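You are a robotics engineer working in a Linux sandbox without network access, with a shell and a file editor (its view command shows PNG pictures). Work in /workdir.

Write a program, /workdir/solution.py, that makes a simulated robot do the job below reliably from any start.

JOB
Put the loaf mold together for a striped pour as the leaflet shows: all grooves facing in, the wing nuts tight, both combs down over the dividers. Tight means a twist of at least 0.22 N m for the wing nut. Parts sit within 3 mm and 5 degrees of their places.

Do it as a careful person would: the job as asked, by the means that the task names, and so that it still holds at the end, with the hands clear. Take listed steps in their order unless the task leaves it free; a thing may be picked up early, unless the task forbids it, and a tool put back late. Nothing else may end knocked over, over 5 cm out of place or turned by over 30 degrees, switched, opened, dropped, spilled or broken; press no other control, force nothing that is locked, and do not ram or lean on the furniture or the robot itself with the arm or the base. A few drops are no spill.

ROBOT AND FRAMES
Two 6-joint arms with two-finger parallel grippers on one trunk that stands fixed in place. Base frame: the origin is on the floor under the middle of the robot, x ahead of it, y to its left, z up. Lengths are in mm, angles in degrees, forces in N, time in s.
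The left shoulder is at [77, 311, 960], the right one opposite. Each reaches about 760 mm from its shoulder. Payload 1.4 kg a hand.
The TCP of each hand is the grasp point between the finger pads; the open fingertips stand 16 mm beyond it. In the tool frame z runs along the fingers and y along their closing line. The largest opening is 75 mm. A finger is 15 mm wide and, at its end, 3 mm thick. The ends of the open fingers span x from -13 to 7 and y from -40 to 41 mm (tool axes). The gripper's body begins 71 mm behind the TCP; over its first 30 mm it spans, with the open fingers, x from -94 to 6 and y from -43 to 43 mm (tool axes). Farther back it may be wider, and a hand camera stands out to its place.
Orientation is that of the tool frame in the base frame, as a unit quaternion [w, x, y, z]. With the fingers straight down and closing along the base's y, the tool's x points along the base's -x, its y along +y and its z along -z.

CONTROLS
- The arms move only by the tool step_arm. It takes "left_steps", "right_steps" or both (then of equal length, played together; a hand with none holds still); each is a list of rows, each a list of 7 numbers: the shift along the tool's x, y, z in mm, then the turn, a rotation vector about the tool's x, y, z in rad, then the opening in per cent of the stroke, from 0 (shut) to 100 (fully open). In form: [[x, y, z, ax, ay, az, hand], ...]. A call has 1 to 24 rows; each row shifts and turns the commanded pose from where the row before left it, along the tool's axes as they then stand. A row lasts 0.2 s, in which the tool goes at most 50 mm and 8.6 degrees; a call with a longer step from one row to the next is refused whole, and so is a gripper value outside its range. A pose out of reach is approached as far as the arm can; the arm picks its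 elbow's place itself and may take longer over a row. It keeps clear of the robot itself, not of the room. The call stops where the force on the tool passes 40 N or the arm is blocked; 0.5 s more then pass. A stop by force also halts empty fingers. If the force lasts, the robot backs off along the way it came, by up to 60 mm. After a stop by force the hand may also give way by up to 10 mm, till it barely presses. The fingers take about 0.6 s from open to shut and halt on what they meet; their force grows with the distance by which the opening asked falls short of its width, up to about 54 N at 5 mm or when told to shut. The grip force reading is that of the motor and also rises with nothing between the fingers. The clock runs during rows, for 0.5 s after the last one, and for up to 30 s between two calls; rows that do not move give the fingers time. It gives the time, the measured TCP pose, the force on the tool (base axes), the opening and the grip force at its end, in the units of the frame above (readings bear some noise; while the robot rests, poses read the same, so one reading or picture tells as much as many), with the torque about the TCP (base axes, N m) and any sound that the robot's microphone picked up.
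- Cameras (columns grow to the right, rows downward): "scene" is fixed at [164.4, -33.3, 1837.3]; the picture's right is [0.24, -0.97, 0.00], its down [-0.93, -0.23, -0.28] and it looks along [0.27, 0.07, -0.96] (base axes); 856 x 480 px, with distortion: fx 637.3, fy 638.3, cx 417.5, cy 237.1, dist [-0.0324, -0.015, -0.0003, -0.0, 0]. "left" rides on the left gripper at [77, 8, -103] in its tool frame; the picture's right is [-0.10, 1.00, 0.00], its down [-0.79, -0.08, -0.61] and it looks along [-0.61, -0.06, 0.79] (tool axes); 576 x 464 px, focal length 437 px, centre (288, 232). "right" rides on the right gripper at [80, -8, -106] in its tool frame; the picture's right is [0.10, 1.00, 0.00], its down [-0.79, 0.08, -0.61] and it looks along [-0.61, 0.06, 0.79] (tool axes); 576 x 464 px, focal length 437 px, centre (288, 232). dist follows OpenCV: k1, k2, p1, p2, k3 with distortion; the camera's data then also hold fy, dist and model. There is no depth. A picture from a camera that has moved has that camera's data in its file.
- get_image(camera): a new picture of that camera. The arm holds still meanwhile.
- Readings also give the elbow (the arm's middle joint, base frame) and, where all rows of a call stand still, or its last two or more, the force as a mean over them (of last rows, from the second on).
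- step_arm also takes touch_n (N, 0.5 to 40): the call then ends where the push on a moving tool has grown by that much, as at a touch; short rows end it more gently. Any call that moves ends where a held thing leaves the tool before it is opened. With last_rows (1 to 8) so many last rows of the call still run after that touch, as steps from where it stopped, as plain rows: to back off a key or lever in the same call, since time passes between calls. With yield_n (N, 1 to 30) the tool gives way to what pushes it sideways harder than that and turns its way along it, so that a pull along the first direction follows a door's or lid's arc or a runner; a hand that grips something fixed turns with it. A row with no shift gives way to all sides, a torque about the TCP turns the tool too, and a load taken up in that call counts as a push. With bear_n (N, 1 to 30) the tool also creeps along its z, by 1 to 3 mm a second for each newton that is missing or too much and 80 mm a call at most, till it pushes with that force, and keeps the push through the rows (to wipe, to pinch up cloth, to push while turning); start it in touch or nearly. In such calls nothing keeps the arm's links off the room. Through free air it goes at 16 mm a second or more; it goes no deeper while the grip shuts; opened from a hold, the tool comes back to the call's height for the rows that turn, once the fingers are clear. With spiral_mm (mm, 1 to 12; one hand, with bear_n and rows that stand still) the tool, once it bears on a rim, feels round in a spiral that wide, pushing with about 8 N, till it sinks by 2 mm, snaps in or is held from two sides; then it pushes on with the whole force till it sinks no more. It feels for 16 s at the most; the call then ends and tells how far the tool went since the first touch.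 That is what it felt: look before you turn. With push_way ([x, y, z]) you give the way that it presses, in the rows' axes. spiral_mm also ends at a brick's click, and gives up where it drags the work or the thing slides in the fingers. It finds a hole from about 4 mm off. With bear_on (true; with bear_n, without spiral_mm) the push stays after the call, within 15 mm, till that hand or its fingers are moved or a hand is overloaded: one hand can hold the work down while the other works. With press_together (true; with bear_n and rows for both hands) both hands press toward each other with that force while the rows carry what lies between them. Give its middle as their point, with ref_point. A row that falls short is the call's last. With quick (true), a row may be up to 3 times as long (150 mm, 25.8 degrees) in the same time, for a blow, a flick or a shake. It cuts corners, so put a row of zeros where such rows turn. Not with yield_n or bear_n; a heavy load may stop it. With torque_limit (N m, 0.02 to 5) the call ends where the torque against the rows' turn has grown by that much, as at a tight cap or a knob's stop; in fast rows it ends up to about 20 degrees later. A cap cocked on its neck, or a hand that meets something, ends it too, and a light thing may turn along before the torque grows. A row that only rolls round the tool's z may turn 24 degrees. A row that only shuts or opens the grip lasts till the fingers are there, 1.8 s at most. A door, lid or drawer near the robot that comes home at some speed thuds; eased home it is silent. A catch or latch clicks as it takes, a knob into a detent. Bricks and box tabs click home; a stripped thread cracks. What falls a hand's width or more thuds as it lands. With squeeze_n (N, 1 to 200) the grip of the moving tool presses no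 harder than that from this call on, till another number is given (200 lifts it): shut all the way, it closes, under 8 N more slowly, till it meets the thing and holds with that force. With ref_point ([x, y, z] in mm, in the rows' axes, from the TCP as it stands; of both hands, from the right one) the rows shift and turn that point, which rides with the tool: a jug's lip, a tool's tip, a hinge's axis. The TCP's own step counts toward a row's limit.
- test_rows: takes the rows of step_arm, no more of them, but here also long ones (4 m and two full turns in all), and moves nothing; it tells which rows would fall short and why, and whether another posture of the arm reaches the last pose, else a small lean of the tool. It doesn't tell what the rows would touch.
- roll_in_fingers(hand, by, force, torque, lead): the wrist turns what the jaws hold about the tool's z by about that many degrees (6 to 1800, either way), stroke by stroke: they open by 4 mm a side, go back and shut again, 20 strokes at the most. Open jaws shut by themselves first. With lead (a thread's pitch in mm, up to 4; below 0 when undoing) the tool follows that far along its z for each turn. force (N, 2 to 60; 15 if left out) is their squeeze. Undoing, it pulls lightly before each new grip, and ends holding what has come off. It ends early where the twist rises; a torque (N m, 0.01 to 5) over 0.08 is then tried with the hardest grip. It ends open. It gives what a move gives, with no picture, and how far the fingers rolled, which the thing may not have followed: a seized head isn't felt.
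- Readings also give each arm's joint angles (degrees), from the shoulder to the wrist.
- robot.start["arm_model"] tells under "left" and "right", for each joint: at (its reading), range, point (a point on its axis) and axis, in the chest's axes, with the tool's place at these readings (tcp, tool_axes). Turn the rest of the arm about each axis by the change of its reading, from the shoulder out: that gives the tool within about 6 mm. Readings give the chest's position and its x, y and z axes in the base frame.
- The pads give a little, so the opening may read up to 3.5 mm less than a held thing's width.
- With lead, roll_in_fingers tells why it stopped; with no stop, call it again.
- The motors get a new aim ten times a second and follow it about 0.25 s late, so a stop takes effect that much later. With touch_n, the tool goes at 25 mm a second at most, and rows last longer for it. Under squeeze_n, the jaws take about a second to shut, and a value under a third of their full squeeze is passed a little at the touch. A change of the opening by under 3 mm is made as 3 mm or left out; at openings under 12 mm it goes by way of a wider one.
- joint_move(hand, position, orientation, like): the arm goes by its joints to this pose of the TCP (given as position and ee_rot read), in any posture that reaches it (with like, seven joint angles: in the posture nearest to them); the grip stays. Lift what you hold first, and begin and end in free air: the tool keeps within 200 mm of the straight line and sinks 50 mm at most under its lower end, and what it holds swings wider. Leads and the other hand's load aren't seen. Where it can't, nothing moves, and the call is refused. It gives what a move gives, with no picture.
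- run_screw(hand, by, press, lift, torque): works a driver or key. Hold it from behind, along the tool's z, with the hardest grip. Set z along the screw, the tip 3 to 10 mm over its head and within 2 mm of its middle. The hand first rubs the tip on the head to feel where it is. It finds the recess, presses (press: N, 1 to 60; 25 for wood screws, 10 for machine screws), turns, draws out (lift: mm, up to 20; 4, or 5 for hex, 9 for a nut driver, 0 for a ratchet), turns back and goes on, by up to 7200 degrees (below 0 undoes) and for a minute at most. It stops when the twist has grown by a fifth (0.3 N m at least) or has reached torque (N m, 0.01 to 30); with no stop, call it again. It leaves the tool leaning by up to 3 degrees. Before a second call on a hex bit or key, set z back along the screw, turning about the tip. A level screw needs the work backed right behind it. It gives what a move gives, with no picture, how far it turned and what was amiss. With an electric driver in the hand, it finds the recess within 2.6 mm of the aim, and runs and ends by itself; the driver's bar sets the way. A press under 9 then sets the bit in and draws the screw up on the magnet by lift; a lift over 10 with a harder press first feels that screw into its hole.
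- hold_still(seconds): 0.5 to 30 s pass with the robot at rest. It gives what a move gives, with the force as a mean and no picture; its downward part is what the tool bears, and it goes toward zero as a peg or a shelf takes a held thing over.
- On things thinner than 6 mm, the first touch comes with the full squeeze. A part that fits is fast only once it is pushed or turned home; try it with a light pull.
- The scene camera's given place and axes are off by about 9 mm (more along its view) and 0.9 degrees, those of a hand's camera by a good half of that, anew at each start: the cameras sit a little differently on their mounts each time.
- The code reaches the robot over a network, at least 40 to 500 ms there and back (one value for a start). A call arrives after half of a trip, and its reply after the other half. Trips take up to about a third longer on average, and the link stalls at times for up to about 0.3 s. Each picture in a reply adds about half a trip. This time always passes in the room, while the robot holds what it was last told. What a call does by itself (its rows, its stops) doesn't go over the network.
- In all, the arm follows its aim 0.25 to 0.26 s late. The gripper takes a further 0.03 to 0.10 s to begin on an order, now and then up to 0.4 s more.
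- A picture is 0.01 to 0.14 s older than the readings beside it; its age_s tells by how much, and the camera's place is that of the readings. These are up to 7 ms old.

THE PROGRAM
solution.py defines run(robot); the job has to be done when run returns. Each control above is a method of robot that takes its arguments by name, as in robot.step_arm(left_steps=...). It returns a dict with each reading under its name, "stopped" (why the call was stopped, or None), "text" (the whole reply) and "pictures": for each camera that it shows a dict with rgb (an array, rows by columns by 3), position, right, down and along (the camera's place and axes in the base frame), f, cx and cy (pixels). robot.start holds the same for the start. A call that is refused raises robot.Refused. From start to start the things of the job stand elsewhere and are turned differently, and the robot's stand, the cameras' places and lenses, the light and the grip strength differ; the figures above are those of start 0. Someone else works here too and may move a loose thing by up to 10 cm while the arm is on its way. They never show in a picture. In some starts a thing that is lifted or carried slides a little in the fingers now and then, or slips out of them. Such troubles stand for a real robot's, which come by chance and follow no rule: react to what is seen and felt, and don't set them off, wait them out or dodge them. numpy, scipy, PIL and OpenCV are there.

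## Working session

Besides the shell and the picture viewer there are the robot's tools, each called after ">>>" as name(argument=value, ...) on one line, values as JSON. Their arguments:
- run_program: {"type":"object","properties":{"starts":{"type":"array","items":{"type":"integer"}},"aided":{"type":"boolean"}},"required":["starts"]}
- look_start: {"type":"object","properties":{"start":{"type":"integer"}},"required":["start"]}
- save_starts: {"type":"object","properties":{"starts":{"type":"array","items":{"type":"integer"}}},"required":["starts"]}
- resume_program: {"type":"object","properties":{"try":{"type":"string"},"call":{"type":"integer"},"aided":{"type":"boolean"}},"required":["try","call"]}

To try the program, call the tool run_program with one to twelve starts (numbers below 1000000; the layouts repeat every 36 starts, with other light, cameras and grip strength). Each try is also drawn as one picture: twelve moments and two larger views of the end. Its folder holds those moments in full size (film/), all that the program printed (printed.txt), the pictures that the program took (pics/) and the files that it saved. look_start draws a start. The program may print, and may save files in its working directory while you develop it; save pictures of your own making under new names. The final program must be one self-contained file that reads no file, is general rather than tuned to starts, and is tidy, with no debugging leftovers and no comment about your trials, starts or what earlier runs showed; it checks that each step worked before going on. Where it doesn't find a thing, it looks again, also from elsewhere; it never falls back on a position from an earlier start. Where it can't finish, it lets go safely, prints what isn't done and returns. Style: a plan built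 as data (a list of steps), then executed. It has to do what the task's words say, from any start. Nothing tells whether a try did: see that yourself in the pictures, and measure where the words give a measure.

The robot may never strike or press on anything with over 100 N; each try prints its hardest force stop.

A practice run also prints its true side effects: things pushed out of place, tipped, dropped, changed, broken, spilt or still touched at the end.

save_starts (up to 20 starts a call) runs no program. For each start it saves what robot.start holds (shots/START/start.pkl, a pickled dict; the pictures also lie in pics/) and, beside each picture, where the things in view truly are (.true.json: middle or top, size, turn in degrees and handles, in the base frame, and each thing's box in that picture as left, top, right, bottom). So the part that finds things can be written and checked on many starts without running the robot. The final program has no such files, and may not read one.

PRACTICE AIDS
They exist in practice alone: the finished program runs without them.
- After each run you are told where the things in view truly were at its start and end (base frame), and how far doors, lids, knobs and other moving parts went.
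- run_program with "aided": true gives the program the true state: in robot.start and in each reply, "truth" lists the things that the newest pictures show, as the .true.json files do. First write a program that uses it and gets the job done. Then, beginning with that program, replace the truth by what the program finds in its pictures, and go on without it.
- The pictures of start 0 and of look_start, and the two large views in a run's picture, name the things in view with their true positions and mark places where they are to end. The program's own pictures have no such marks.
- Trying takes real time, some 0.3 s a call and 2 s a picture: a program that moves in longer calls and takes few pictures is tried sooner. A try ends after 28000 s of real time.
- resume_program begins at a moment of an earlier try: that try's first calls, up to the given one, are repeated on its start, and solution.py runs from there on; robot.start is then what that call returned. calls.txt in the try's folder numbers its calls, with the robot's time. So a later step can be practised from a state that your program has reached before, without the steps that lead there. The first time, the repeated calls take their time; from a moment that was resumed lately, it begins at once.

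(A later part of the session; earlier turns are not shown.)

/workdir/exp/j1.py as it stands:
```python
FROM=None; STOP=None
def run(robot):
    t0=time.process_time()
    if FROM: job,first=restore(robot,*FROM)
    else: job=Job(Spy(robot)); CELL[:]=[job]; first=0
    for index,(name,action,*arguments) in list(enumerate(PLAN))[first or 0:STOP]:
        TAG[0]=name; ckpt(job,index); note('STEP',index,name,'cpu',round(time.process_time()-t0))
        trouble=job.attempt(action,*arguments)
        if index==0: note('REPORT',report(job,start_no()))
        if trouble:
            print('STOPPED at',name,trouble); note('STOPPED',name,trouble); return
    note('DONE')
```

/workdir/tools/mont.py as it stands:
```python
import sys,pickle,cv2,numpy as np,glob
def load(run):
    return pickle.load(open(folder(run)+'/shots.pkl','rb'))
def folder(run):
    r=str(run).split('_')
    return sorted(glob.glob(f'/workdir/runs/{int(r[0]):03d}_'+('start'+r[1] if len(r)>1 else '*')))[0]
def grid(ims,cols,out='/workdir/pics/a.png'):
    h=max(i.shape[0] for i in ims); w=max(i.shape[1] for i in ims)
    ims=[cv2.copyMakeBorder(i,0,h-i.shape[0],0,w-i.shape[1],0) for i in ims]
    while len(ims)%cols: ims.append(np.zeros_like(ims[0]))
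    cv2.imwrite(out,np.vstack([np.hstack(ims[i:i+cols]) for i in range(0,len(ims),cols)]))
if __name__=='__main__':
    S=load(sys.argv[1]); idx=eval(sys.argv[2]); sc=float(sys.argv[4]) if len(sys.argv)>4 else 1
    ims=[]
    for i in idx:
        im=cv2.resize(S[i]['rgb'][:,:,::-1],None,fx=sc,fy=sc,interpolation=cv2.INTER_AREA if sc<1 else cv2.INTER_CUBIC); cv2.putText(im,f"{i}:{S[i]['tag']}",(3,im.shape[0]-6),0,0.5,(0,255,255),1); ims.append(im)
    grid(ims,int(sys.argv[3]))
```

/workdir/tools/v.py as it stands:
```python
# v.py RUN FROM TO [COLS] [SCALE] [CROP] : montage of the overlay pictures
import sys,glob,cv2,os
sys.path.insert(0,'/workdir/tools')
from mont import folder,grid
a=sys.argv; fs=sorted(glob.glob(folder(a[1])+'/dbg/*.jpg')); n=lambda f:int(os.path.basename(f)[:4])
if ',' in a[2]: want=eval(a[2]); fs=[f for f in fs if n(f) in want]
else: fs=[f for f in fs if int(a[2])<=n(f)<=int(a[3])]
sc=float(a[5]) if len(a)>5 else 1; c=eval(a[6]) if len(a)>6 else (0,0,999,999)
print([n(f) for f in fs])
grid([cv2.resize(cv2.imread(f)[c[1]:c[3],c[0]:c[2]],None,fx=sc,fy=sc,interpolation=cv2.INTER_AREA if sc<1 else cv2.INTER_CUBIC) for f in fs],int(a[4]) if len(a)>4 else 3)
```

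```bash
cd /workdir; for s in 39 41 42 46 53 62; do echo == $s; grep -E "REPORT|TROUBLE|RECOVER|STOPPED|ERRORS|DONE|Error|STEP (1|4|8|16|21) " runs/028_start$s/notes.txt | cut -c1-230 | uniq -f1 | head -24; done
```

```text
== 39
[72] REPORT [off 4] +leaflet[766.  20.] table 272.5,-642.5
[72] STEP 1 stand up the wing nuts cpu 62
[182] TROUBLE lost sight of a nut
[182] RECOVER lost sight of a nut ['nut']
[229] STEP 4 fit long wall 1 cpu 83
[409] STEP 8 start wing nut 1 cpu 97
[909] TROUBLE lost sight of a nut
[909] RECOVER lost sight of a nut ['nut']
[1099] STEP 16 fit divider 1 cpu 132
[1234] TROUBLE lost sight of a base
[1234] RECOVER lost sight of a base ['base']
[1245] TROUBLE lost sight of a base
[1245] RECOVER lost sight of a base ['base']
[1313] TROUBLE lost sight of a base
[1313] RECOVER lost sight of a base ['base']
[1323] TROUBLE lost sight of a base
[1323] RECOVER lost sight of a base ['base']
[1359] STEP 21 check the mold cpu 166
[1371] ERRORS {'end plate 1': 1.5, 'end plate 2': 1.4, 'long wall 1': 1.1, 'long wall 2': 0.7, 'divider 3': 1.1, 'comb 2': 2.0, 'comb 1': 1.3, 'divider 1': 0.7, 'divider 2': 0.9}
[1377] DONE
== 41
[131] TROUBLE cannot find every leaflet
[131] RECOVER cannot find every leaflet []
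[173] REPORT [off 8] +board[486. 448.] +leaflet[771. 183.] table 277.5,-497.5
[173] STEP 1 stand up the wing nuts cpu 91
[306] STEP 4 fit long wall 1 cpu 107
[394] TROUBLE a wall does not go down
[394] RECOVER a wall does not go down []
[520] STEP 8 start wing nut 1 cpu 124
[1141] STEP 16 fit divider 1 cpu 150
[1328] STEP 21 check the mold cpu 171
[1341] ERRORS {'end plate 1': 0.9, 'end plate 2': 1.4, 'divider 1': 0.9, 'divider 2': 1.0, 'divider 3': 1.1, 'comb 2': 0.8, 'comb 1': 0.9, 'long wall 2': 0.9, 'long wall 1': 1.4}
[1347] DONE
== 42
[77] REPORT [off 6] nut:2/31 +leaflet[700. 144.] table 222.5,-492.5
[77] STEP 1 stand up the wing nuts cpu 52
[173] STEP 4 fit long wall 1 cpu 68
[225] TROUBLE a wall does not go down
[225] RECOVER a wall does not go down []
[349] STEP 8 start wing nut 1 cpu 80
[606] TROUBLE a straight move leads out of reach
[606] RECOVER a straight move leads out of reach []
[610] TROUBLE a place is out of reach
[610] RECOVER a place is out of reach []
[613] TROUBLE a place is out of reach
[613] RECOVER a place is out of reach []
[616] TROUBLE a place is out of reach
[616] RECOVER a place is out of reach []
[619] TROUBLE a place is out of reach
[619] RECOVER a place is out of reach []
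[622] TROUBLE a place is out of reach
[622] RECOVER a place is out of reach []
[625] TROUBLE a place is out of reach
[625] STOPPED start wing nut 2 a place is out of reach
== 46
[82] REPORT [off 17] +leaflet[735.  99.] table 272.5,-572.5
[82] STEP 1 stand up the wing nuts cpu 55
[95] TROUBLE lost sight of a nut
[95] RECOVER lost sight of a nut ['nut']
[177] TROUBLE lost sight of a nut
[177] RECOVER lost sight of a nut ['nut']
[200] TROUBLE missed the grip on a nut
[200] RECOVER missed the grip on a nut []
[215] TROUBLE missed the grip on a nut
[215] RECOVER missed the grip on a nut []
[221] TROUBLE lost sight of a nut
[221] RECOVER lost sight of a nut ['nut']
[270] STEP 4 fit long wall 1 cpu 87
[363] TROUBLE a wall does not go down
[363] RECOVER a wall does not go down []
[482] STEP 8 start wing nut 1 cpu 104
[931] TROUBLE no nut can be taken hold of
[931] RECOVER no nut can be taken hold of []
[935] TROUBLE no nut can be taken hold of
[935] RECOVER no nut can be taken hold of []
[939] TROUBLE no nut can be taken hold of
[939] RECOVER no nut can be taken hold of []
[943] TROUBLE no nut can be taken hold of
[943] RECOVER no nut can be taken hold of []
== 53
[53] REPORT [off 7] +leaflet[625. -43.] table 177.5,-637.5
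[53] STEP 1 stand up the wing nuts cpu 47
[124] TROUBLE lost sight of a nut
[124] RECOVER lost sight of a nut ['nut']
[179] STEP 4 fit long wall 1 cpu 74
[304] TROUBLE a wall does not go down
[304] RECOVER a wall does not go down []
[354] TROUBLE a wall does not go down
[354] RECOVER a wall does not go down []
[419] TROUBLE a wall does not go down
[419] RECOVER a wall does not go down []
[465] TROUBLE a wall does not go down
[465] RECOVER a wall does not go down []
[593] STEP 8 start wing nut 1 cpu 106
[755] TROUBLE no nut can be taken hold of
[755] RECOVER no nut can be taken hold of []
[759] TROUBLE no nut can be taken hold of
[759] RECOVER no nut can be taken hold of []
[763] TROUBLE no nut can be taken hold of
[763] RECOVER no nut can be taken hold of []
[767] TROUBLE no nut can be taken hold of
[767] RECOVER no nut can be taken hold of []
[771] TROUBLE no nut can be taken hold of
[771] RECOVER no nut can be taken hold of []
== 62
[64] REPORT [off 5] wall:1/6 +leaflet[834.  -8.] table 327.5,-642.5
[64] STEP 1 stand up the wing nuts cpu 54
[95] TROUBLE lost sight of a nut
[95] RECOVER lost sight of a nut ['nut']
[209] TROUBLE lost sight of a nut
[209] RECOVER lost sight of a nut ['nut']
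[371] STEP 4 fit long wall 1 cpu 165
[467] TROUBLE lost sight of a plate
[467] RECOVER lost sight of a plate ['plate']
[515] TROUBLE no plate can be taken hold of
[515] RECOVER no plate can be taken hold of []
[519] TROUBLE no plate can be taken hold of
[519] RECOVER no plate can be taken hold of []
[523] TROUBLE no plate can be taken hold of
[523] RECOVER no plate can be taken hold of []
[527] TROUBLE no plate can be taken hold of
[527] RECOVER no plate can be taken hold of []
[531] TROUBLE no plate can be taken hold of
[531] RECOVER no plate can be taken hold of []
[535] TROUBLE no plate can be taken hold of
[535] RECOVER no plate can be taken hold of []
[539] TROUBLE no plate can be taken hold of
[539] STOPPED fit end plate 2 no plate can be taken hold of
```

View /workdir/runs/028_start39/film.png

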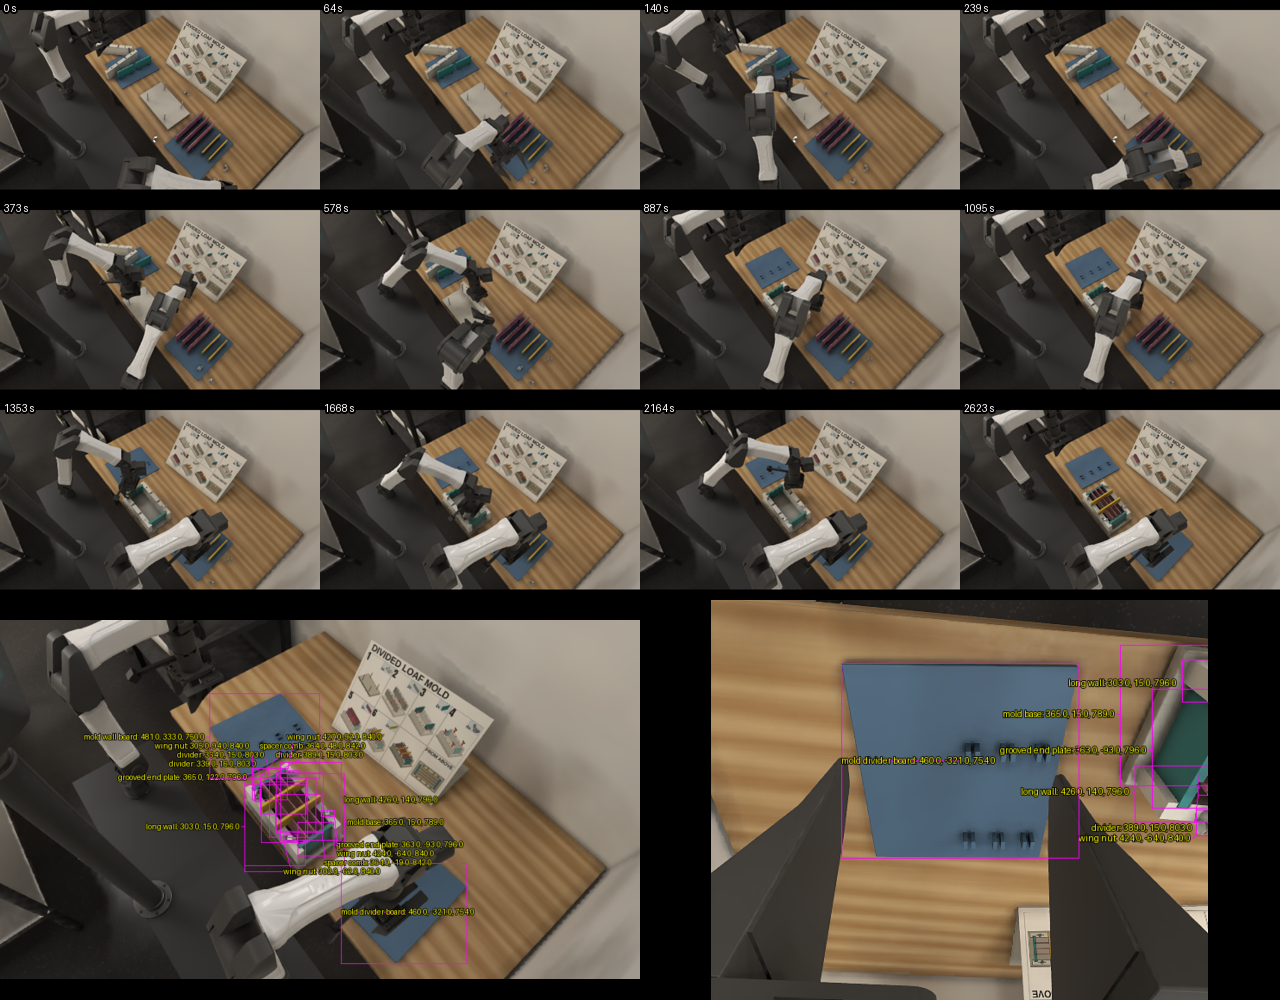

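```bash
cd /workdir
f() { awk -v a=$2 -v b=$3 '{n=substr($1,2)+0} n>=a && n<=b' runs/0$1/notes.txt | grep -v votes | cut -c1-${4:-200}; }; declare -f f > tools/f.sh; f 028_start53 255 304; f 028_start42 185 262 | grep -v "line up"
```

```text
awk: fatal: cannot open file `runs/0028_start53/notes.txt' for reading: No such file or directory
awk: fatal: cannot open file `runs/0028_start42/notes.txt' for reading: No such file or directory
```

```bash
cd /workdir; cat > tools/n <<'E'
#!/bin/bash
# n RUN_START FROM TO [width]
awk -v a=$2 -v b=$3 '{n=substr($1,2)+0} n>=a && n<=b' /workdir/runs/0${1%_*}_start${1#*_}/notes.txt | grep -v votes | sed 's/  */ /g' | cut -c1-${4:-170}
E
chmod +x tools/n; rm tools/f.sh; tools/n 28_53 255 304; tools/n 28_42 185 262 | grep -v "line up"
```

```text
[256] follow base 1.0 [-6.2 0.04 0.1 0. 0.06 -0.39]
[256] line up [ 5.05 -2.37 79.81 -0.06 0.41 0.26] 5.81
[258] follow base 1.0 [-5.37 0.06 0.04 0.01 0.06 -0.68]
[258] line up [ 1.61 -0.48 82.38 -0.09 -0.07 0.2 ] 1.82
[260] follow base 1.0 [-4.45 0.06 -0. 0.01 0.05 -0.42]
[260] line up [-2.57 0.34 82.7 -0.09 0.19 -0.24] 2.69
[262] follow base 1.0 [ 5.31 0.04 0.04 -0.02 -0.06 0.66]
[262] engage [-5.77 -1.42 80.05 0.03 -0.03 -0.64] [3. 3.1] p[301.4 -26.1 899.6] aim-read[ 1.9 -2.3 -3.2] F[-0.1 -2. 5.9] M[0.43 0.09 0.04] gap 21.8 g 53.4 
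[264] follow base 1.0 [-4.51 0.02 -0.01 0.01 0.05 -0.04]
[264] engage [-0.5 -2.29 82.51 -1.04 0.62 0.39] [6.65 4.36] p[303.6 -23.6 901.9] aim-read[ 1. -1.5 0.6] F[ 0. -2.4 2.4] M[0.44 0.04 0.07] gap 21.8 g 52.9 
[266] follow base 1.0 [-3.98 0.03 -0.04 0.01 0.04 -0. ]
[266] engage [-0.47 -1.8 82.87 -0.84 0.14 0.18] [6.13 5.61] p[304.6 -24.6 902.1] aim-read[ 2.1 -3.5 -0.1] F[-0.7 -1.4 1.3] M[0.33 0.05 0.1 ] gap 21.8 g 53.6 
[268] follow base 0.71 [ 1.41 -4.59 -0.08 -0.22 0.04 0.51]
[269] follow base 1.0 [ 6.69 0.08 0.02 -0.03 -0.08 0.91]
[269] line up [-4.61 -3.39 79.59 0.17 -0.46 -0.43] 6.24
[271] line up [-4.91 -2.95 81.56 -0.58 0.36 0.04] 5.76
[273] line up [ 1.83 -0.92 81.45 -0.09 0.1 0.15] 2.18
[275] line up [ 1.48 -0.23 77.45 -0.06 -0.1 0.48] 1.86
[277] engage [ 1.17 0.03 67.79 0.05 -0.35 -0.04] [-9.86 -8.55] p[300.5 -15.7 885.6] aim-read[ 0.5 -4.9 9.5] F[ 1.5 -1.5 -3.6] M[ 0.05 -0.07 0.03] gap 21.8 g 52.9 
[279] follow base 0.94 [-4.64 -0.12 0.03 -0.03 0.06 0.41]
[279] sunk [ 5.29 -0.98 3.86 -0.48 -0.32 -0.55] [3.28 4.45] p[300.6 -16.9 821.4] aim-read[ 1. -5.3 1.8] F[ 0.8 -0.8 1.9] M[0.53 0.09 0. ] gap 21.8 g 52.8 
[282] follow base 0.8 [10.05 -1.43 0.51 -0.11 -0.23 -0.41]
[283] follow base 0.93 [-7.98 -0.54 0.13 -0.02 0.12 0.86]
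[283] sunk [ 4.98 0.1 2.94 0.18 -0.3 -0.12] [2.38 3.5 ] p[300.8 -17. 820.4] aim-read[-0. -9.6 0.8] F[-0.5 3.2 2. ] M[-0.47 -0.09 -0.21] gap 21.8 g 53.3 
[287] follow base 0.96 [-3.83 0.43 0.06 -0.01 0.05 0.13]
[287] sunk [ 7.25 0.1 4.2 0.28 -0.88 -0.02] [2.57 5.84] p[300.7 -17.2 820.9] aim-read[ 0.8 -9.6 1.2] F[0. 3.1 2.9] M[-0.38 -0.05 -0.08] gap 21.8 g 52.9 
[290] follow base 0.77 [ 9.99 -1.7 0.46 -0.02 -0.2 -0.12]
[291] follow base 0.98 [-6.21 -1.81 0.09 0.04 0.06 -0.6 ]
[291] sunk [ 4.85 2. 3.68 0.17 -0.96 1.56] [1.9 5.45] p[301.4 -16.3 820.9] aim-read[ -0.1 -11.4 -0.6] F[0.4 1.1 1.6] M[-0.01 0.05 -0.04] gap 21.8 g 52.5 
[295] sunk [ 2.59 1.09 3.41 0.22 -0.75 0.16] [2.01 4.8 ] p[302. -16.5 820.6] aim-read[ 2.8 -9.1 0.8] F[-1. 1.6 2.3] M[-0.1 -0.04 0.1 ] gap 21.8 g 53.6 
[298] follow base 0.87 [ 7.63 -0.27 0.54 0.05 -0.28 0.04]
[299] follow base 0.97 [-6.31 -1.65 0.08 0.03 0.04 -0.95]
[299] sunk [ 3.51 1.47 2.99 0.19 -0.18 1.21] [2.64 3.33] p[302.1 -16.3 820.4] aim-read[ 2.6 -6.5 0.4] F[0.5 0.4 2.5] M[ 0.2 -0.01 0.05] gap 21.8 g 53.2 
[302] follow base 0.74 [ 6.56 2.42 0.38 -0.11 -0.21 0.86]
[303] follow base 0.91 [-6.38 -0.73 0.13 0. 0.11 0.34]
[303] sunk [ 5.25 0.41 2.75 0.48 -0.7 -0.41] [1.46 4.04] p[301.9 -16.4 820.5] aim-read[ 3.8 -7.2 1.3] F[0.2 0.7 3.6] M[0.35 0.1 0.17] gap 21.8 g 52.7 
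[304] TROUBLE a wall does not go down
[304] RECOVER a wall does not go down []
[198] engage [-0.3 0.63 72.37 -0.01 -0.04 -0.09] [-4.7 -4.55] p[387.6 219.7 890.6] aim-read[ 3.5 -0.6 3.7] F[ 1.1 -0.1 -2.8] M[ 0. 0. -0.01] gap 21.8 g 56.7 
[200] sunk [ 1.77 0.03 62.19 0.06 -0.33 0.05] [61.58 62.79] p[389.1 219.2 880.5] aim-read[0. 0. 0.] F[ 0.7 -1. -1. ] M[ 0. -0.1 0. ] gap 21.8 g 57.3 stopped in row 8 (lef
[204] sunk [ 1.68 0.41 62.73 0.06 -0.67 -0.07] [61.49 63.97] p[388.8 219.5 881. ] aim-read[0. 0. 0.] F[-0.3 0.9 -1.7] M[-0.02 -0.16 0.01] gap 21.8 g 56.9 stopped in row 6
[208] sunk [ 1.7 0.71 62.84 0.21 -0.84 -0.31] [61.29 64.39] p[388.8 219.5 881.1] aim-read[0. 0. 0.] F[-0.2 -0.3 -0.4] M[-0.04 -0.14 -0.02] gap 21.8 g 56.5 stopped in row 
[212] sunk [ 1.66 0.33 63.04 0.08 -0.71 0.18] [61.73 64.35] p[388.9 219.1 881.3] aim-read[0. 0. 0.] F[-0.2 -0.2 -1.8] M[-0.03 -0.12 -0.04] gap 21.8 g 57.1 stopped in row 
[216] sunk [ 1.58 0.92 63.06 0.23 -0.81 -0. ] [61.56 64.56] p[388.8 219.5 881.3] aim-read[0. 0. 0.] F[-0.4 0.8 0.5] M[-0.07 -0.14 -0.01] gap 21.8 g 57.6 stopped in row 5 
[220] sunk [ 1.5 1.05 63.11 0.36 -0.76 0.02] [61.71 64.51] p[388.7 219.4 881.4] aim-read[0. 0. 0.] F[-0.4 -0.1 -1.7] M[-0.04 -0.15 -0.04] gap 21.8 g 57.5 stopped in row 6
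[224] sunk [ 1.48 1.33 63.23 0.38 -0.8 -0.15] [61.75 64.72] p[388.7 219.6 881.5] aim-read[0. 0. 0.] F[-0.7 0.4 -0.9] M[-0.07 -0.18 -0.04] gap 21.8 g 57.3 stopped in row 6
[225] TROUBLE a wall does not go down
[225] RECOVER a wall does not go down []
[229] INSERT long wall 1
[242] engage [ 0.98 -0.24 73.14 0.08 -0.09 0.15] [-4.02 -3.7 ] p[388.3 219. 891.6] aim-read[3.5 0.3 3.1] F[ 0.3 0.3 -3.7] M[ 0.03 -0.01 0. ] gap 21.8 g 56.8 
[244] sunk [-0.28 0.42 0.28 0.09 0.06 -0.03] [0.4 0.17] p[387.4 220. 818.8] aim-read[ 3.9 -0.4 1.7] F[ 0. 0.3 -1.4] M[0.05 0.31 0.03] gap 21.8 g 57.3 
[244] centre [-0.26 -0.08 0. ]
[249] seated [-0.47 0.48 0.5 0.04 0. 0.06]
[249] STEP 5 fit long wall 2 cpu 72
[249] TAKE wall left [377.41 648.43 775.35] lean 8
[256] at grip [-0.41 -0.89 -0.22 -0.17 0.18 0.05]
[257] shut p[382. 646.1 798.2] aim-read[ 0.1 -2.1 -3.2] F[-1.1 0. 1. ] M[-0.03 -0.04 -0.08] gap 21.8 g 57.2 
[258] lifted p[381.7 646.5 851.8] aim-read[ 4.7 3.2 15.4] F[-0.1 -0.3 -3. ] M[-0.01 -0.06 0.02] gap 21.8 g 56.7 
[259] in hand [ 0.07 0.19 -0.11 -0.11 0.02 0.18]
[259] INSERT long wall 2
```

```bash
cd /workdir; awk '$1>=246 && $1<=270' runs/028_start53/looks.txt | cut -c1-200; tools/n 28_53 236 255; grep -A14 "^#199 " runs/028_start42/replies.txt | cut -c1-300 | grep -E "^#|stopped|left_pos|left_force"; grep -A24 "^#203 " runs/028_start42/replies.txt | cut -c1-400 | grep -E "^#|stopped|left_pos|left_force|heard|back"; python tools/v.py 28_53 250 269 4 0.75
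```

```text
248 fit long wall 2 wal8:0.98/236/1 wal10:0.66/176/6 div5:0.96/74/39 boa13:0.84/52/16 nut15:0.92/42/3 div4:1.00/47/4 nut14:0.85/24/1 div3:1.00/27/0 bas0:0.00/21/0!
250 fit long wall 2 wal10:0.88/234/11 wal8:0.92/159/20 bas0:0.28/83/16! boa11:0.91/38/9 lea12:0.73/57/6 pla9:0.91/25/3 pla1:0.46/21/3!
251 fit long wall 2 wal8:0.97/236/1 wal10:0.91/168/61! div5:0.99/74/6 boa13:0.96/53/1 div4:1.00/47/0 nut15:0.89/42/0 div3:0.99/27/0 nut14:0.78/24/0 bas0:0.96/23/3
253 fit long wall 2 wal10:0.91/234/48! wal8:0.93/157/3 bas0:0.90/67/2 boa11:0.97/36/3 lea12:0.93/31/2 pla1:0.66/28/1 pla9:0.79/26/2
254 fit long wall 2 wal8:0.98/236/0 wal10:0.48/151/5! div5:1.00/66/0 nut15:0.87/42/1 boa13:0.96/39/0 div4:0.96/36/0 div3:0.84/27/0 bas0:1.00/22/1 nut14:0.66/14/0
256 fit long wall 2 wal8:0.98/236/0 wal10:0.91/159/30 div5:0.23/69/17! nut15:0.49/43/3! div4:0.29/37/0! boa13:0.66/44/1 div3:0.23/25/0! bas0:0.01/21/0! nut14:0.43/20/1!
258 fit long wall 2 wal8:0.97/235/0 wal10:0.92/158/15 div5:0.14/65/7! nut15:0.45/43/1! boa13:0.26/48/1! div4:0.20/41/0! div3:0.15/30/2! bas0:0.04/22/0! nut14:0.56/20/0
260 fit long wall 2 wal8:0.97/235/0 wal10:0.91/153/21 div5:0.06/63/0! nut15:0.47/43/0! boa13:0.21/50/3! div4:0.30/49/1! div3:0.38/34/1! nut14:0.58/23/1 bas0:0.07/24/0!
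262 fit long wall 2 wal8:0.97/235/4 wal10:0.64/160/2 div5:0.20/66/3! nut15:0.45/43/0! boa13:0.75/42/3 div4:0.28/42/2! div3:0.27/31/1! nut14:0.65/25/1 bas0:0.03/22/0!
264 fit long wall 2 wal8:0.96/235/6 wal10:0.93/167/14 div5:0.26/70/1! nut15:0.49/44/1! boa13:0.30/44/0! div4:0.35/46/1! nut14:0.57/25/0 div3:0.18/27/1! bas0:0.01/22/10!
266 fit long wall 2 wal8:0.97/235/5 wal10:0.93/163/18 div5:0.24/70/1! nut15:0.55/43/1 boa13:0.22/41/2! div4:0.36/46/0! nut14:0.58/25/0 div3:0.31/28/0! bas0:0.00/22/18!
268 fit long wall 2 wal8:0.93/163/14 wal10:0.88/238/8 boa11:0.88/37/6 pla9:0.75/25/2 lea12:1.00/56/10 bas0:0.19/76/1! pla1:0.81/26/1
269 fit long wall 2 wal8:0.96/235/8 wal10:0.65/170/15 div5:1.00/67/21 nut15:0.81/43/1 boa13:0.99/46/2 div4:0.97/39/0 div3:0.96/28/0 nut14:0.82/21/0 bas0:0.19/21/0!
[242] at grip [-0.06 0.81 -0.42 0.07 -0.42 0.02]
[243] shut p[469.3 483.5 799.1] aim-read[-1.5 -0. -3.4] F[-0.7 -0.3 1.4] M[-0.03 0.02 -0.1 ] gap 21.8 g 53.2 
[244] lifted p[468.4 482.8 852.6] aim-read[ 6. 3. 15.] F[-0.3 -0.3 -3.9] M[0. 0. 0.01] gap 21.8 g 53.3 
[245] in hand [ 0.09 0.1 -0.06 -0.06 -0.13 0.01]
[245] INSERT long wall 2
[250] follow base 0.89 [ 9.26 -4.63 0.4 -0.1 -0.21 0.53]
[254] line up [ 0.25 1.41 79.7 0.19 -0.12 0.06] 1.54
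#199 step_arm {'left_steps': 19, 'touch_n': 12}
left_position: [395.9, 222.0, 881.3]
left_force: [0.7, -1.0, -1.0]
[250, 251, 253, 254, 256, 258, 260, 262, 264, 266, 268, 269]
```

View /workdir/pics/a.png

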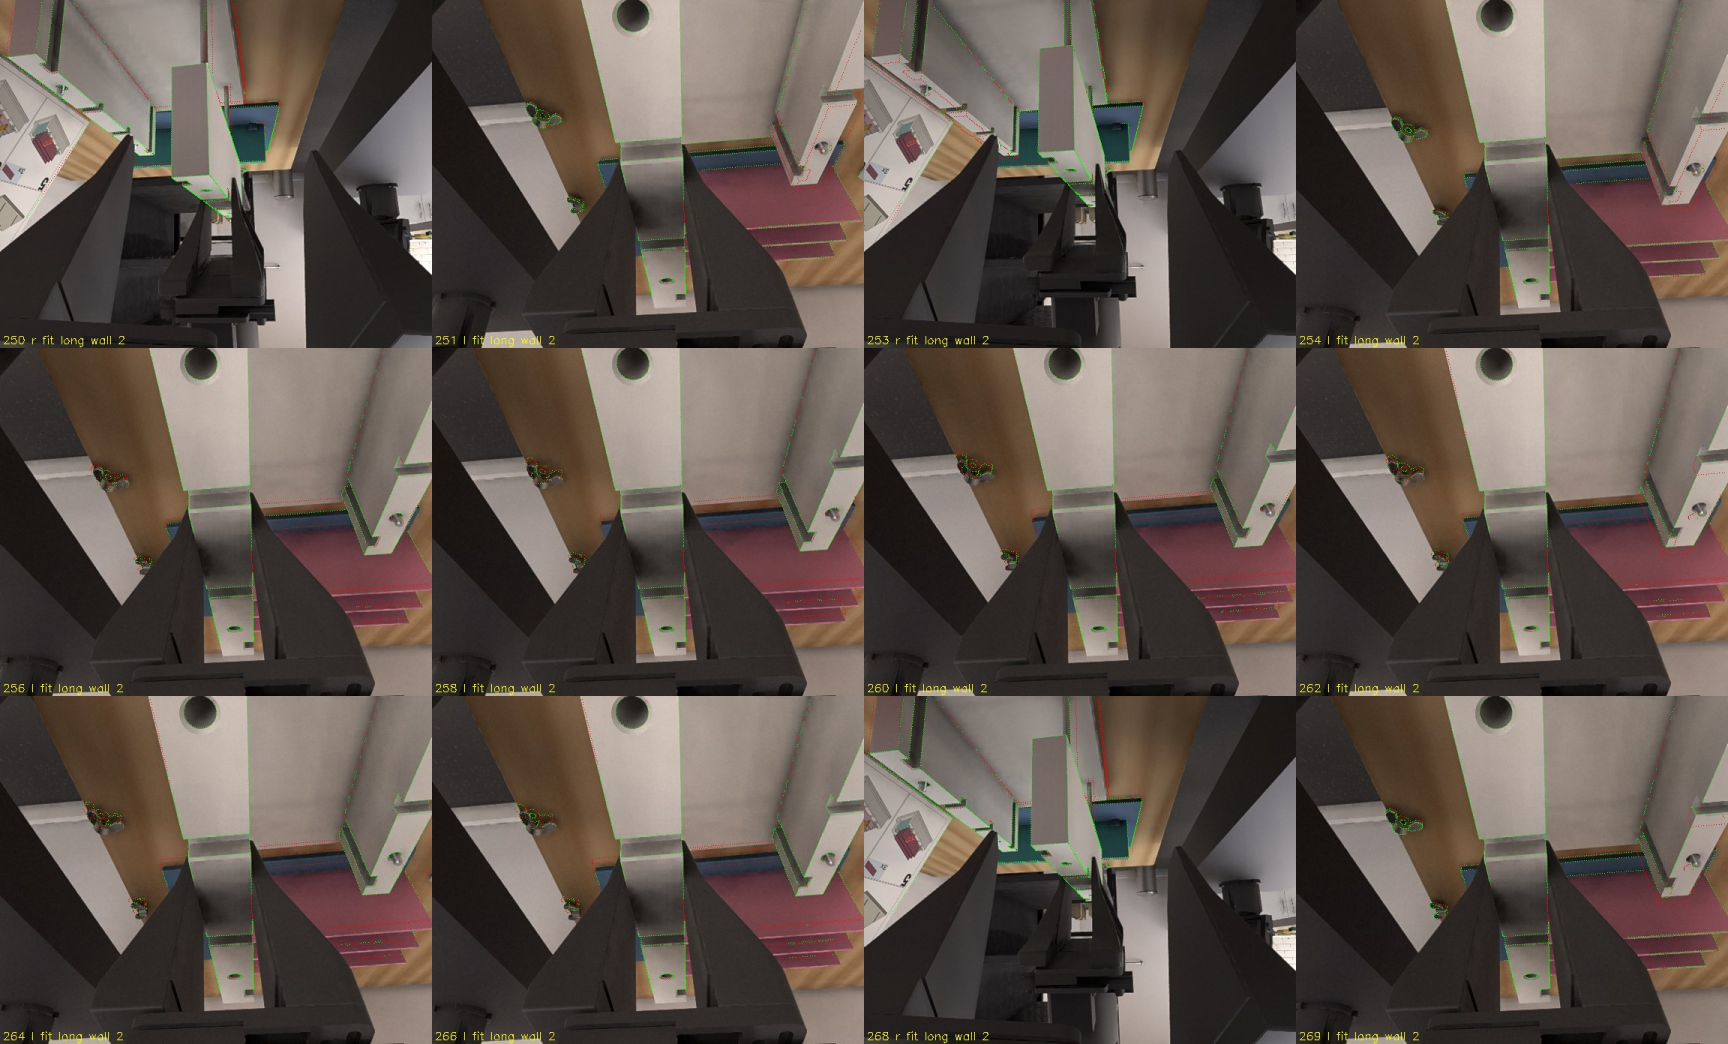

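```bash
cd /workdir; tools/n 28_53 205 236 150 | grep -v "line up"; awk '$1>=222 && $1<=236' runs/028_start53/looks.txt | cut -c1-130; grep -h "seated" runs/028_*/notes.txt | sed 's/  */ /g' | awk '{printf "%s | ", $0} NR%3==0 {print ""}' | sed 's/seated //g'; tools/n 28_41 355 394 150| grep -v "line up"; tools/n 28_46 330 363 150| grep -v "line up"
```

```text
[206] engage [-0.42 -1.25 68.09 -0.03 0.15 0.06] [-8.64 -9.19] p[422.8 -14.1 890.3] aim-read[ 4.4 -2.3 17.6] F[ 1.9 -1.1 -3.4] M[ 0.03 0.01 -0.02] gap
[208] sunk [ 0.88 -0.55 50.68 0.67 -0.13 0.25] [50.44 50.92] p[422.8 -14.9 872.9] aim-read[0. 0. 0.] F[ 0.3 0.6 -3. ] M[-0.01 -0.03 -0.04] gap 21.8 g 
[211] follow wall 0.93 [-1.52 0.36 0.95 0.03 1.58 0.21]
[212] sunk [-1.06 -0.11 7.64 -0.23 1.35 0.29] [10.14 5.14] p[423.9 -14.8 829.7] aim-read[ 3.6 -3.7 -0. ] F[ 1. -0.4 -2.7] M[0.01 0.01 0.04] gap 21.8 g
[216] sunk [-1.43 -0.17 3.47 -0.17 0.42 0.24] [4.25 2.7 ] p[423.6 -13.5 825.4] aim-read[ 4.6 -4.3 3.4] F[-1. 0.8 -4.1] M[0. 0. 0.02] gap 21.8 g 52.9 
[220] sunk [-1.03 -0.06 2.87 -0.18 0.3 0.1 ] [3.42 2.33] p[423.8 -13.8 824.8] aim-read[ 3.7 -4.9 4.6] F[-1.1 0.2 -3. ] M[-0.01 0. -0.01] gap 21.8 g 52
[224] sunk [-1.28 -0.04 3.25 -0.38 0.35 0.14] [3.9 2.6] p[423.9 -13.6 825.2] aim-read[ 4.3 -6. 8.9] F[ 0.6 -1. -4.3] M[ 0.01 0. -0.02] gap 21.8 g 52.9
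[228] sunk [-0.31 -0.65 1. 0.01 0.08 -0.09] [1.15 0.86] p[423. -14.2 823. ] aim-read[ 4.1 -4.8 5.7] F[ 0.6 0.2 -1.1] M[ 0. -0.05 -0.03] gap 22.1 g 0.1
[228] centre [-1.16 0.25 0. ]
[230] centre [ 0.22 -0.22 0. ]
[235] follow base 0.73 [-7.27 0.8 0.07 -0.12 0.15 -0.32]
[235] seated [-1.52 0.56 7.21 -0.45 -0.12 -0.01]
[235] STEP 5 fit long wall 2 cpu 78
[235] TAKE wall left [473.96 480.62 775.54] lean 12
223 fit long wall 1 wal10:0.92/237/1 wal8:0.94/59/0 pla1:1.00/56/1 bas0:0.98/61/1 pla9:0.88/50/0 boa11:1.00/16/0 lea12:0.74/15/0
224 fit long wall 1 wal10:0.90/238/0 bas0:0.98/118/1 boa13:0.97/61/0 lea12:1.00/61/0 nut14:0.76/16/0 div5:0.96/12/1
227 fit long wall 1 wal10:0.94/231/3 wal8:0.88/58/3 bas0:0.98/62/0 pla1:1.00/53/2 pla9:0.87/50/0 lea12:0.69/16/0 boa11:1.00/16/0
228 fit long wall 1 wal10:0.78/242/7 bas0:0.96/121/1 boa13:0.96/61/1 lea12:1.00/60/1 nut14:0.86/17/0 div5:0.96/11/0
230 fit long wall 1 wal10:0.86/246/34 bas0:0.98/116/5 boa13:0.96/64/1 lea12:1.00/64/2 nut14:0.88/15/0 div5:0.96/13/0
234 fit long wall 1 wal10:0.56/287/6 wal8:0.88/82/5 pla1:1.00/59/3 bas0:1.00/60/0 lea12:0.69/56/1 pla9:0.87/50/0 boa11:1.00/15/0 d
235 fit long wall 1 wal10:0.97/169/32 bas0:0.34/127/12! boa13:0.65/91/16 lea12:0.41/78/6! div5:0.14/74/16! div4:0.39/41/0! div3:0.
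[286] [ 0.38 0.63 0.3 0.31 -0.07 -0.21] | [324] [-0.82 -0.44 0.42 -0.2 0.08 -0.3 ] | [358] [-0.37 0.51 0.24 -0.16 0.07 0.19] | 
[409] [-0.06 -0.42 0.41 0.09 -0.08 0.11] | [1150] [-0. -0.6 0.65 0.1 -0.14 0.21] | [1182] [ 0.33 0.63 0.72 -0.11 0.07 0.08] | 
[1218] [ 0.74 -0.05 1.38 -1.18 0. 0.16] | [1297] [ 0.55 0.52 1.64 0.07 -0.26 0.3 ] | [1359] [1.11 0.63 0.75 0.27 0.08 0.18] | 
[340] [ 0.53 0.83 0.16 0.3 -0. -0.1 ] | [425] [-0.68 -0.65 0.09 -0.21 0.08 0.24] | [461] [-0.49 0.57 0.33 0.31 0.25 0.09] | 
[520] [ 1.56 -0.2 0.35 -0.06 -0.17 0.19] | [1177] [-0.63 0.46 0.41 0.21 0.01 -0.13] | [1215] [-0.94 0.34 0.39 -0.63 0.16 0.18] | 
[1255] [-0.14 0.3 0.73 -0.85 -0.14 -0.16] | [1288] [ 0.28 -0.43 0.99 -0.57 0.06 0.1 ] | [1328] [-0.3 -0.79 0.76 -0.53 0.05 0.02] | 
[249] [-0.47 0.48 0.5 0.04 0. 0.06] | [284] [ 0.64 0.18 0.78 0.24 -0.06 0.27] | [317] [ 0.58 -0.79 0.64 0.06 -0.06 -0.32] | 
[349] [-0.16 2.11 0.55 1.15 -0.09 -0.33] | [310] [ 0.49 0.87 0.51 -0.02 -0.07 0.05] | [389] [-0.11 -0.16 0.53 0.13 0.05 -0.26] | 
[433] [-0.35 0.64 -0.07 0.63 0.4 0.42] | [482] [ 0.21 -0.11 0.68 -0.1 -0.04 0.18] | [235] [-1.52 0.56 7.21 -0.45 -0.12 -0.01] | 
[512] [ 0.6 -0.81 1.9 -0.07 -0.38 0.14] | [546] [-0.87 0.18 0.86 0.05 0.23 0.41] | [593] [0.47 0.47 1.37 0.16 0.13 0.98] | 
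[409] [ 0.47 0.42 0.54 -0.15 -0.04 -0.48] | [455] [-0.4 -0.15 0.31 -0.08 0.03 0.01] | [515] [-0.8 0.72 0.03 -0.01 -0. -0.59] | 
[367] engage [-0.08 0.2 71.44 0.16 -0.21 -0.22] [-5.95 -5.17] p[301.9 143.3 891.1] aim-read[ 2.5 -1.3 3.1] F[ 0.4 -1. -2.8] M[ 0.04 -0.05 0.01] gap 21
[369] follow wall 0.97 [ 4.57 -0.01 0.5 0.01 -4.55 -0.4 ]
[369] sunk [ 0.92 -0.42 56.46 -0.48 -4.49 -0.12] [48.15 64.77] p[301.9 140.2 875.6] aim-read[0. 0. 0.] F[0.3 0.3 0.9] M[-0.15 0.06 -0.04] gap 21.8 g 5
[373] follow wall 0.93 [ 4.51 0.23 0.59 0.14 -4.8 -0.15]
[373] sunk [ 1.03 -1.86 55.53 -1.05 -4.35 -0.05] [47.47 63.58] p[302.4 140.1 873.9] aim-read[0. 0. 0.] F[-0.7 0. -1. ] M[ 0.05 -0.01 -0.09] gap 21.8 g
[377] follow wall 0.86 [ 4.4 0.22 0.45 0.13 -4.73 -0.22]
[377] sunk [ 1.04 -2.27 55.5 -1.07 -4.35 -0.07] [47.43 63.56] p[302.6 140.2 873.3] aim-read[0. 0. 0.] F[ 0.2 0.3 -1. ] M[ 0.03 0.02 -0.04] gap 21.8 g 
[381] follow base 0.96 [ 7.11 2.87 -0.11 0.01 -0.11 -0.07]
[381] follow wall 0.78 [ 5.04 0.96 0.56 0.79 -5.13 0. ]
[381] sunk [-3.68 -3.21 54.4 -0.26 -4.56 0.21] [45.96 62.85] p[301.7 142.1 871.4] aim-read[0. 0. 0.] F[ 0.7 -1.5 -0.2] M[0.12 0.04 0. ] gap 21.8 g 55.
[384] follow wall 0.95 [ 4.65 -0.05 2.01 0.05 -6.48 -0.09]
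[385] sunk [-0.27 -0.93 56.94 -0.9 -4.1 -0.03] [49.35 64.53] p[301.7 140.7 872.7] aim-read[0. 0. 0.] F[ 0.1 0.7 -1.4] M[-0.15 0.01 -0.06] gap 21.8 g 5
[389] follow base 0.81 [ 7.66 0.29 -0.15 0.01 -0.1 1.76]
[389] follow wall 0.5 False
[389] follow wall 0.43 False
[389] sunk [-6.67 -0.21 54.68 -0.72 0.15 -1.65] [54.95 54.41] p[301.2 143.1 870.1] aim-read[0. 0. 0.] F[ 0.7 0.7 -1.9] M[-0.18 0.03 -0.02] gap 21.8 g 
[392] follow base 0.84 [-10.19 -0.35 0.1 -0.01 -0.3 -0.17]
[393] follow wall 0.9 [ 2.78 0.11 0.09 0.13 -2.94 -0.16]
[393] sunk [ 0.73 -0.76 2.56 -0.56 -1.52 0.63] [-0.25 5.37] p[302. 143.6 818. ] aim-read[ 2.8 4. -1.9] F[-0.7 1.3 0.7] M[-0.45 -0.07 -0.16] gap 21.8 g
[394] TROUBLE a wall does not go down
[394] RECOVER a wall does not go down []
[336] engage [ 0.24 -0.59 72.61 -0.12 -0.02 0.06] [-4.42 -4.37] p[293.4 51.9 892.3] aim-read[ 2.2 -2.5 4.2] F[-1. 0.9 -2.9] M[0.03 0.02 0.03] gap 21.8
[338] follow wall 0.92 [ 2.43 0.15 -0.45 0.01 -3.06 0.51]
[338] sunk [-0.55 -0.44 57.9 -1.23 -3.07 -0.01] [52.2 63.59] p[292.2 48.9 878. ] aim-read[0. 0. 0.] F[-0.2 -0.5 -1. ] M[ 0.15 -0.05 0. ] gap 21.8 g 59
[342] sunk [-0.6 -0.41 63.07 -0.09 0.73 0.29] [64.42 61.72] p[293.5 52.6 882.9] aim-read[0. 0. 0.] F[ 0.5 0.2 -0.3] M[-0.06 0.01 -0.02] gap 21.6 g 58.
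[346] sunk [-1.76 -0.31 63.07 -0.25 0.67 0.3 ] [64.31 61.83] p[293.2 51.4 882.9] aim-read[0. 0. 0.] F[ 0.2 0. -1.3] M[-0.17 -0.02 0. ] gap 21.6 g 58.8
[350] sunk [-2.45 -0.28 63.13 -0.79 0.65 0.37] [64.34 61.92] p[292.6 50.7 882.9] aim-read[0. 0. 0.] F[ 0.1 0.4 -1. ] M[-0.16 -0.02 0.02] gap 21.6 g 59
[354] sunk [-2.34 -0.26 63.07 -0.27 0.71 0.35] [64.39 61.75] p[293.1 50.8 882.9] aim-read[0. 0. 0.] F[-0.2 0.6 -1. ] M[-0.11 -0.02 -0.01] gap 21.6 g 5
[358] sunk [-2.47 -0.12 63.01 0.01 0.59 0.24] [64.11 61.92] p[293.2 50.6 882.8] aim-read[0. 0. 0.] F[-0.5 -0.4 0. ] M[-0.12 0.03 0.02] gap 21.6 g 58.5
[362] sunk [-2.18 -0.1 63.06 -0.44 0.64 0.24] [64.25 61.87] p[292.8 51. 882.9] aim-read[0. 0. 0.] F[ 0.2 -0.2 -1.7] M[-0.12 0.01 0. ] gap 21.6 g 58.9 
[363] TROUBLE a wall does not go down
[363] RECOVER a wall does not go down []
```

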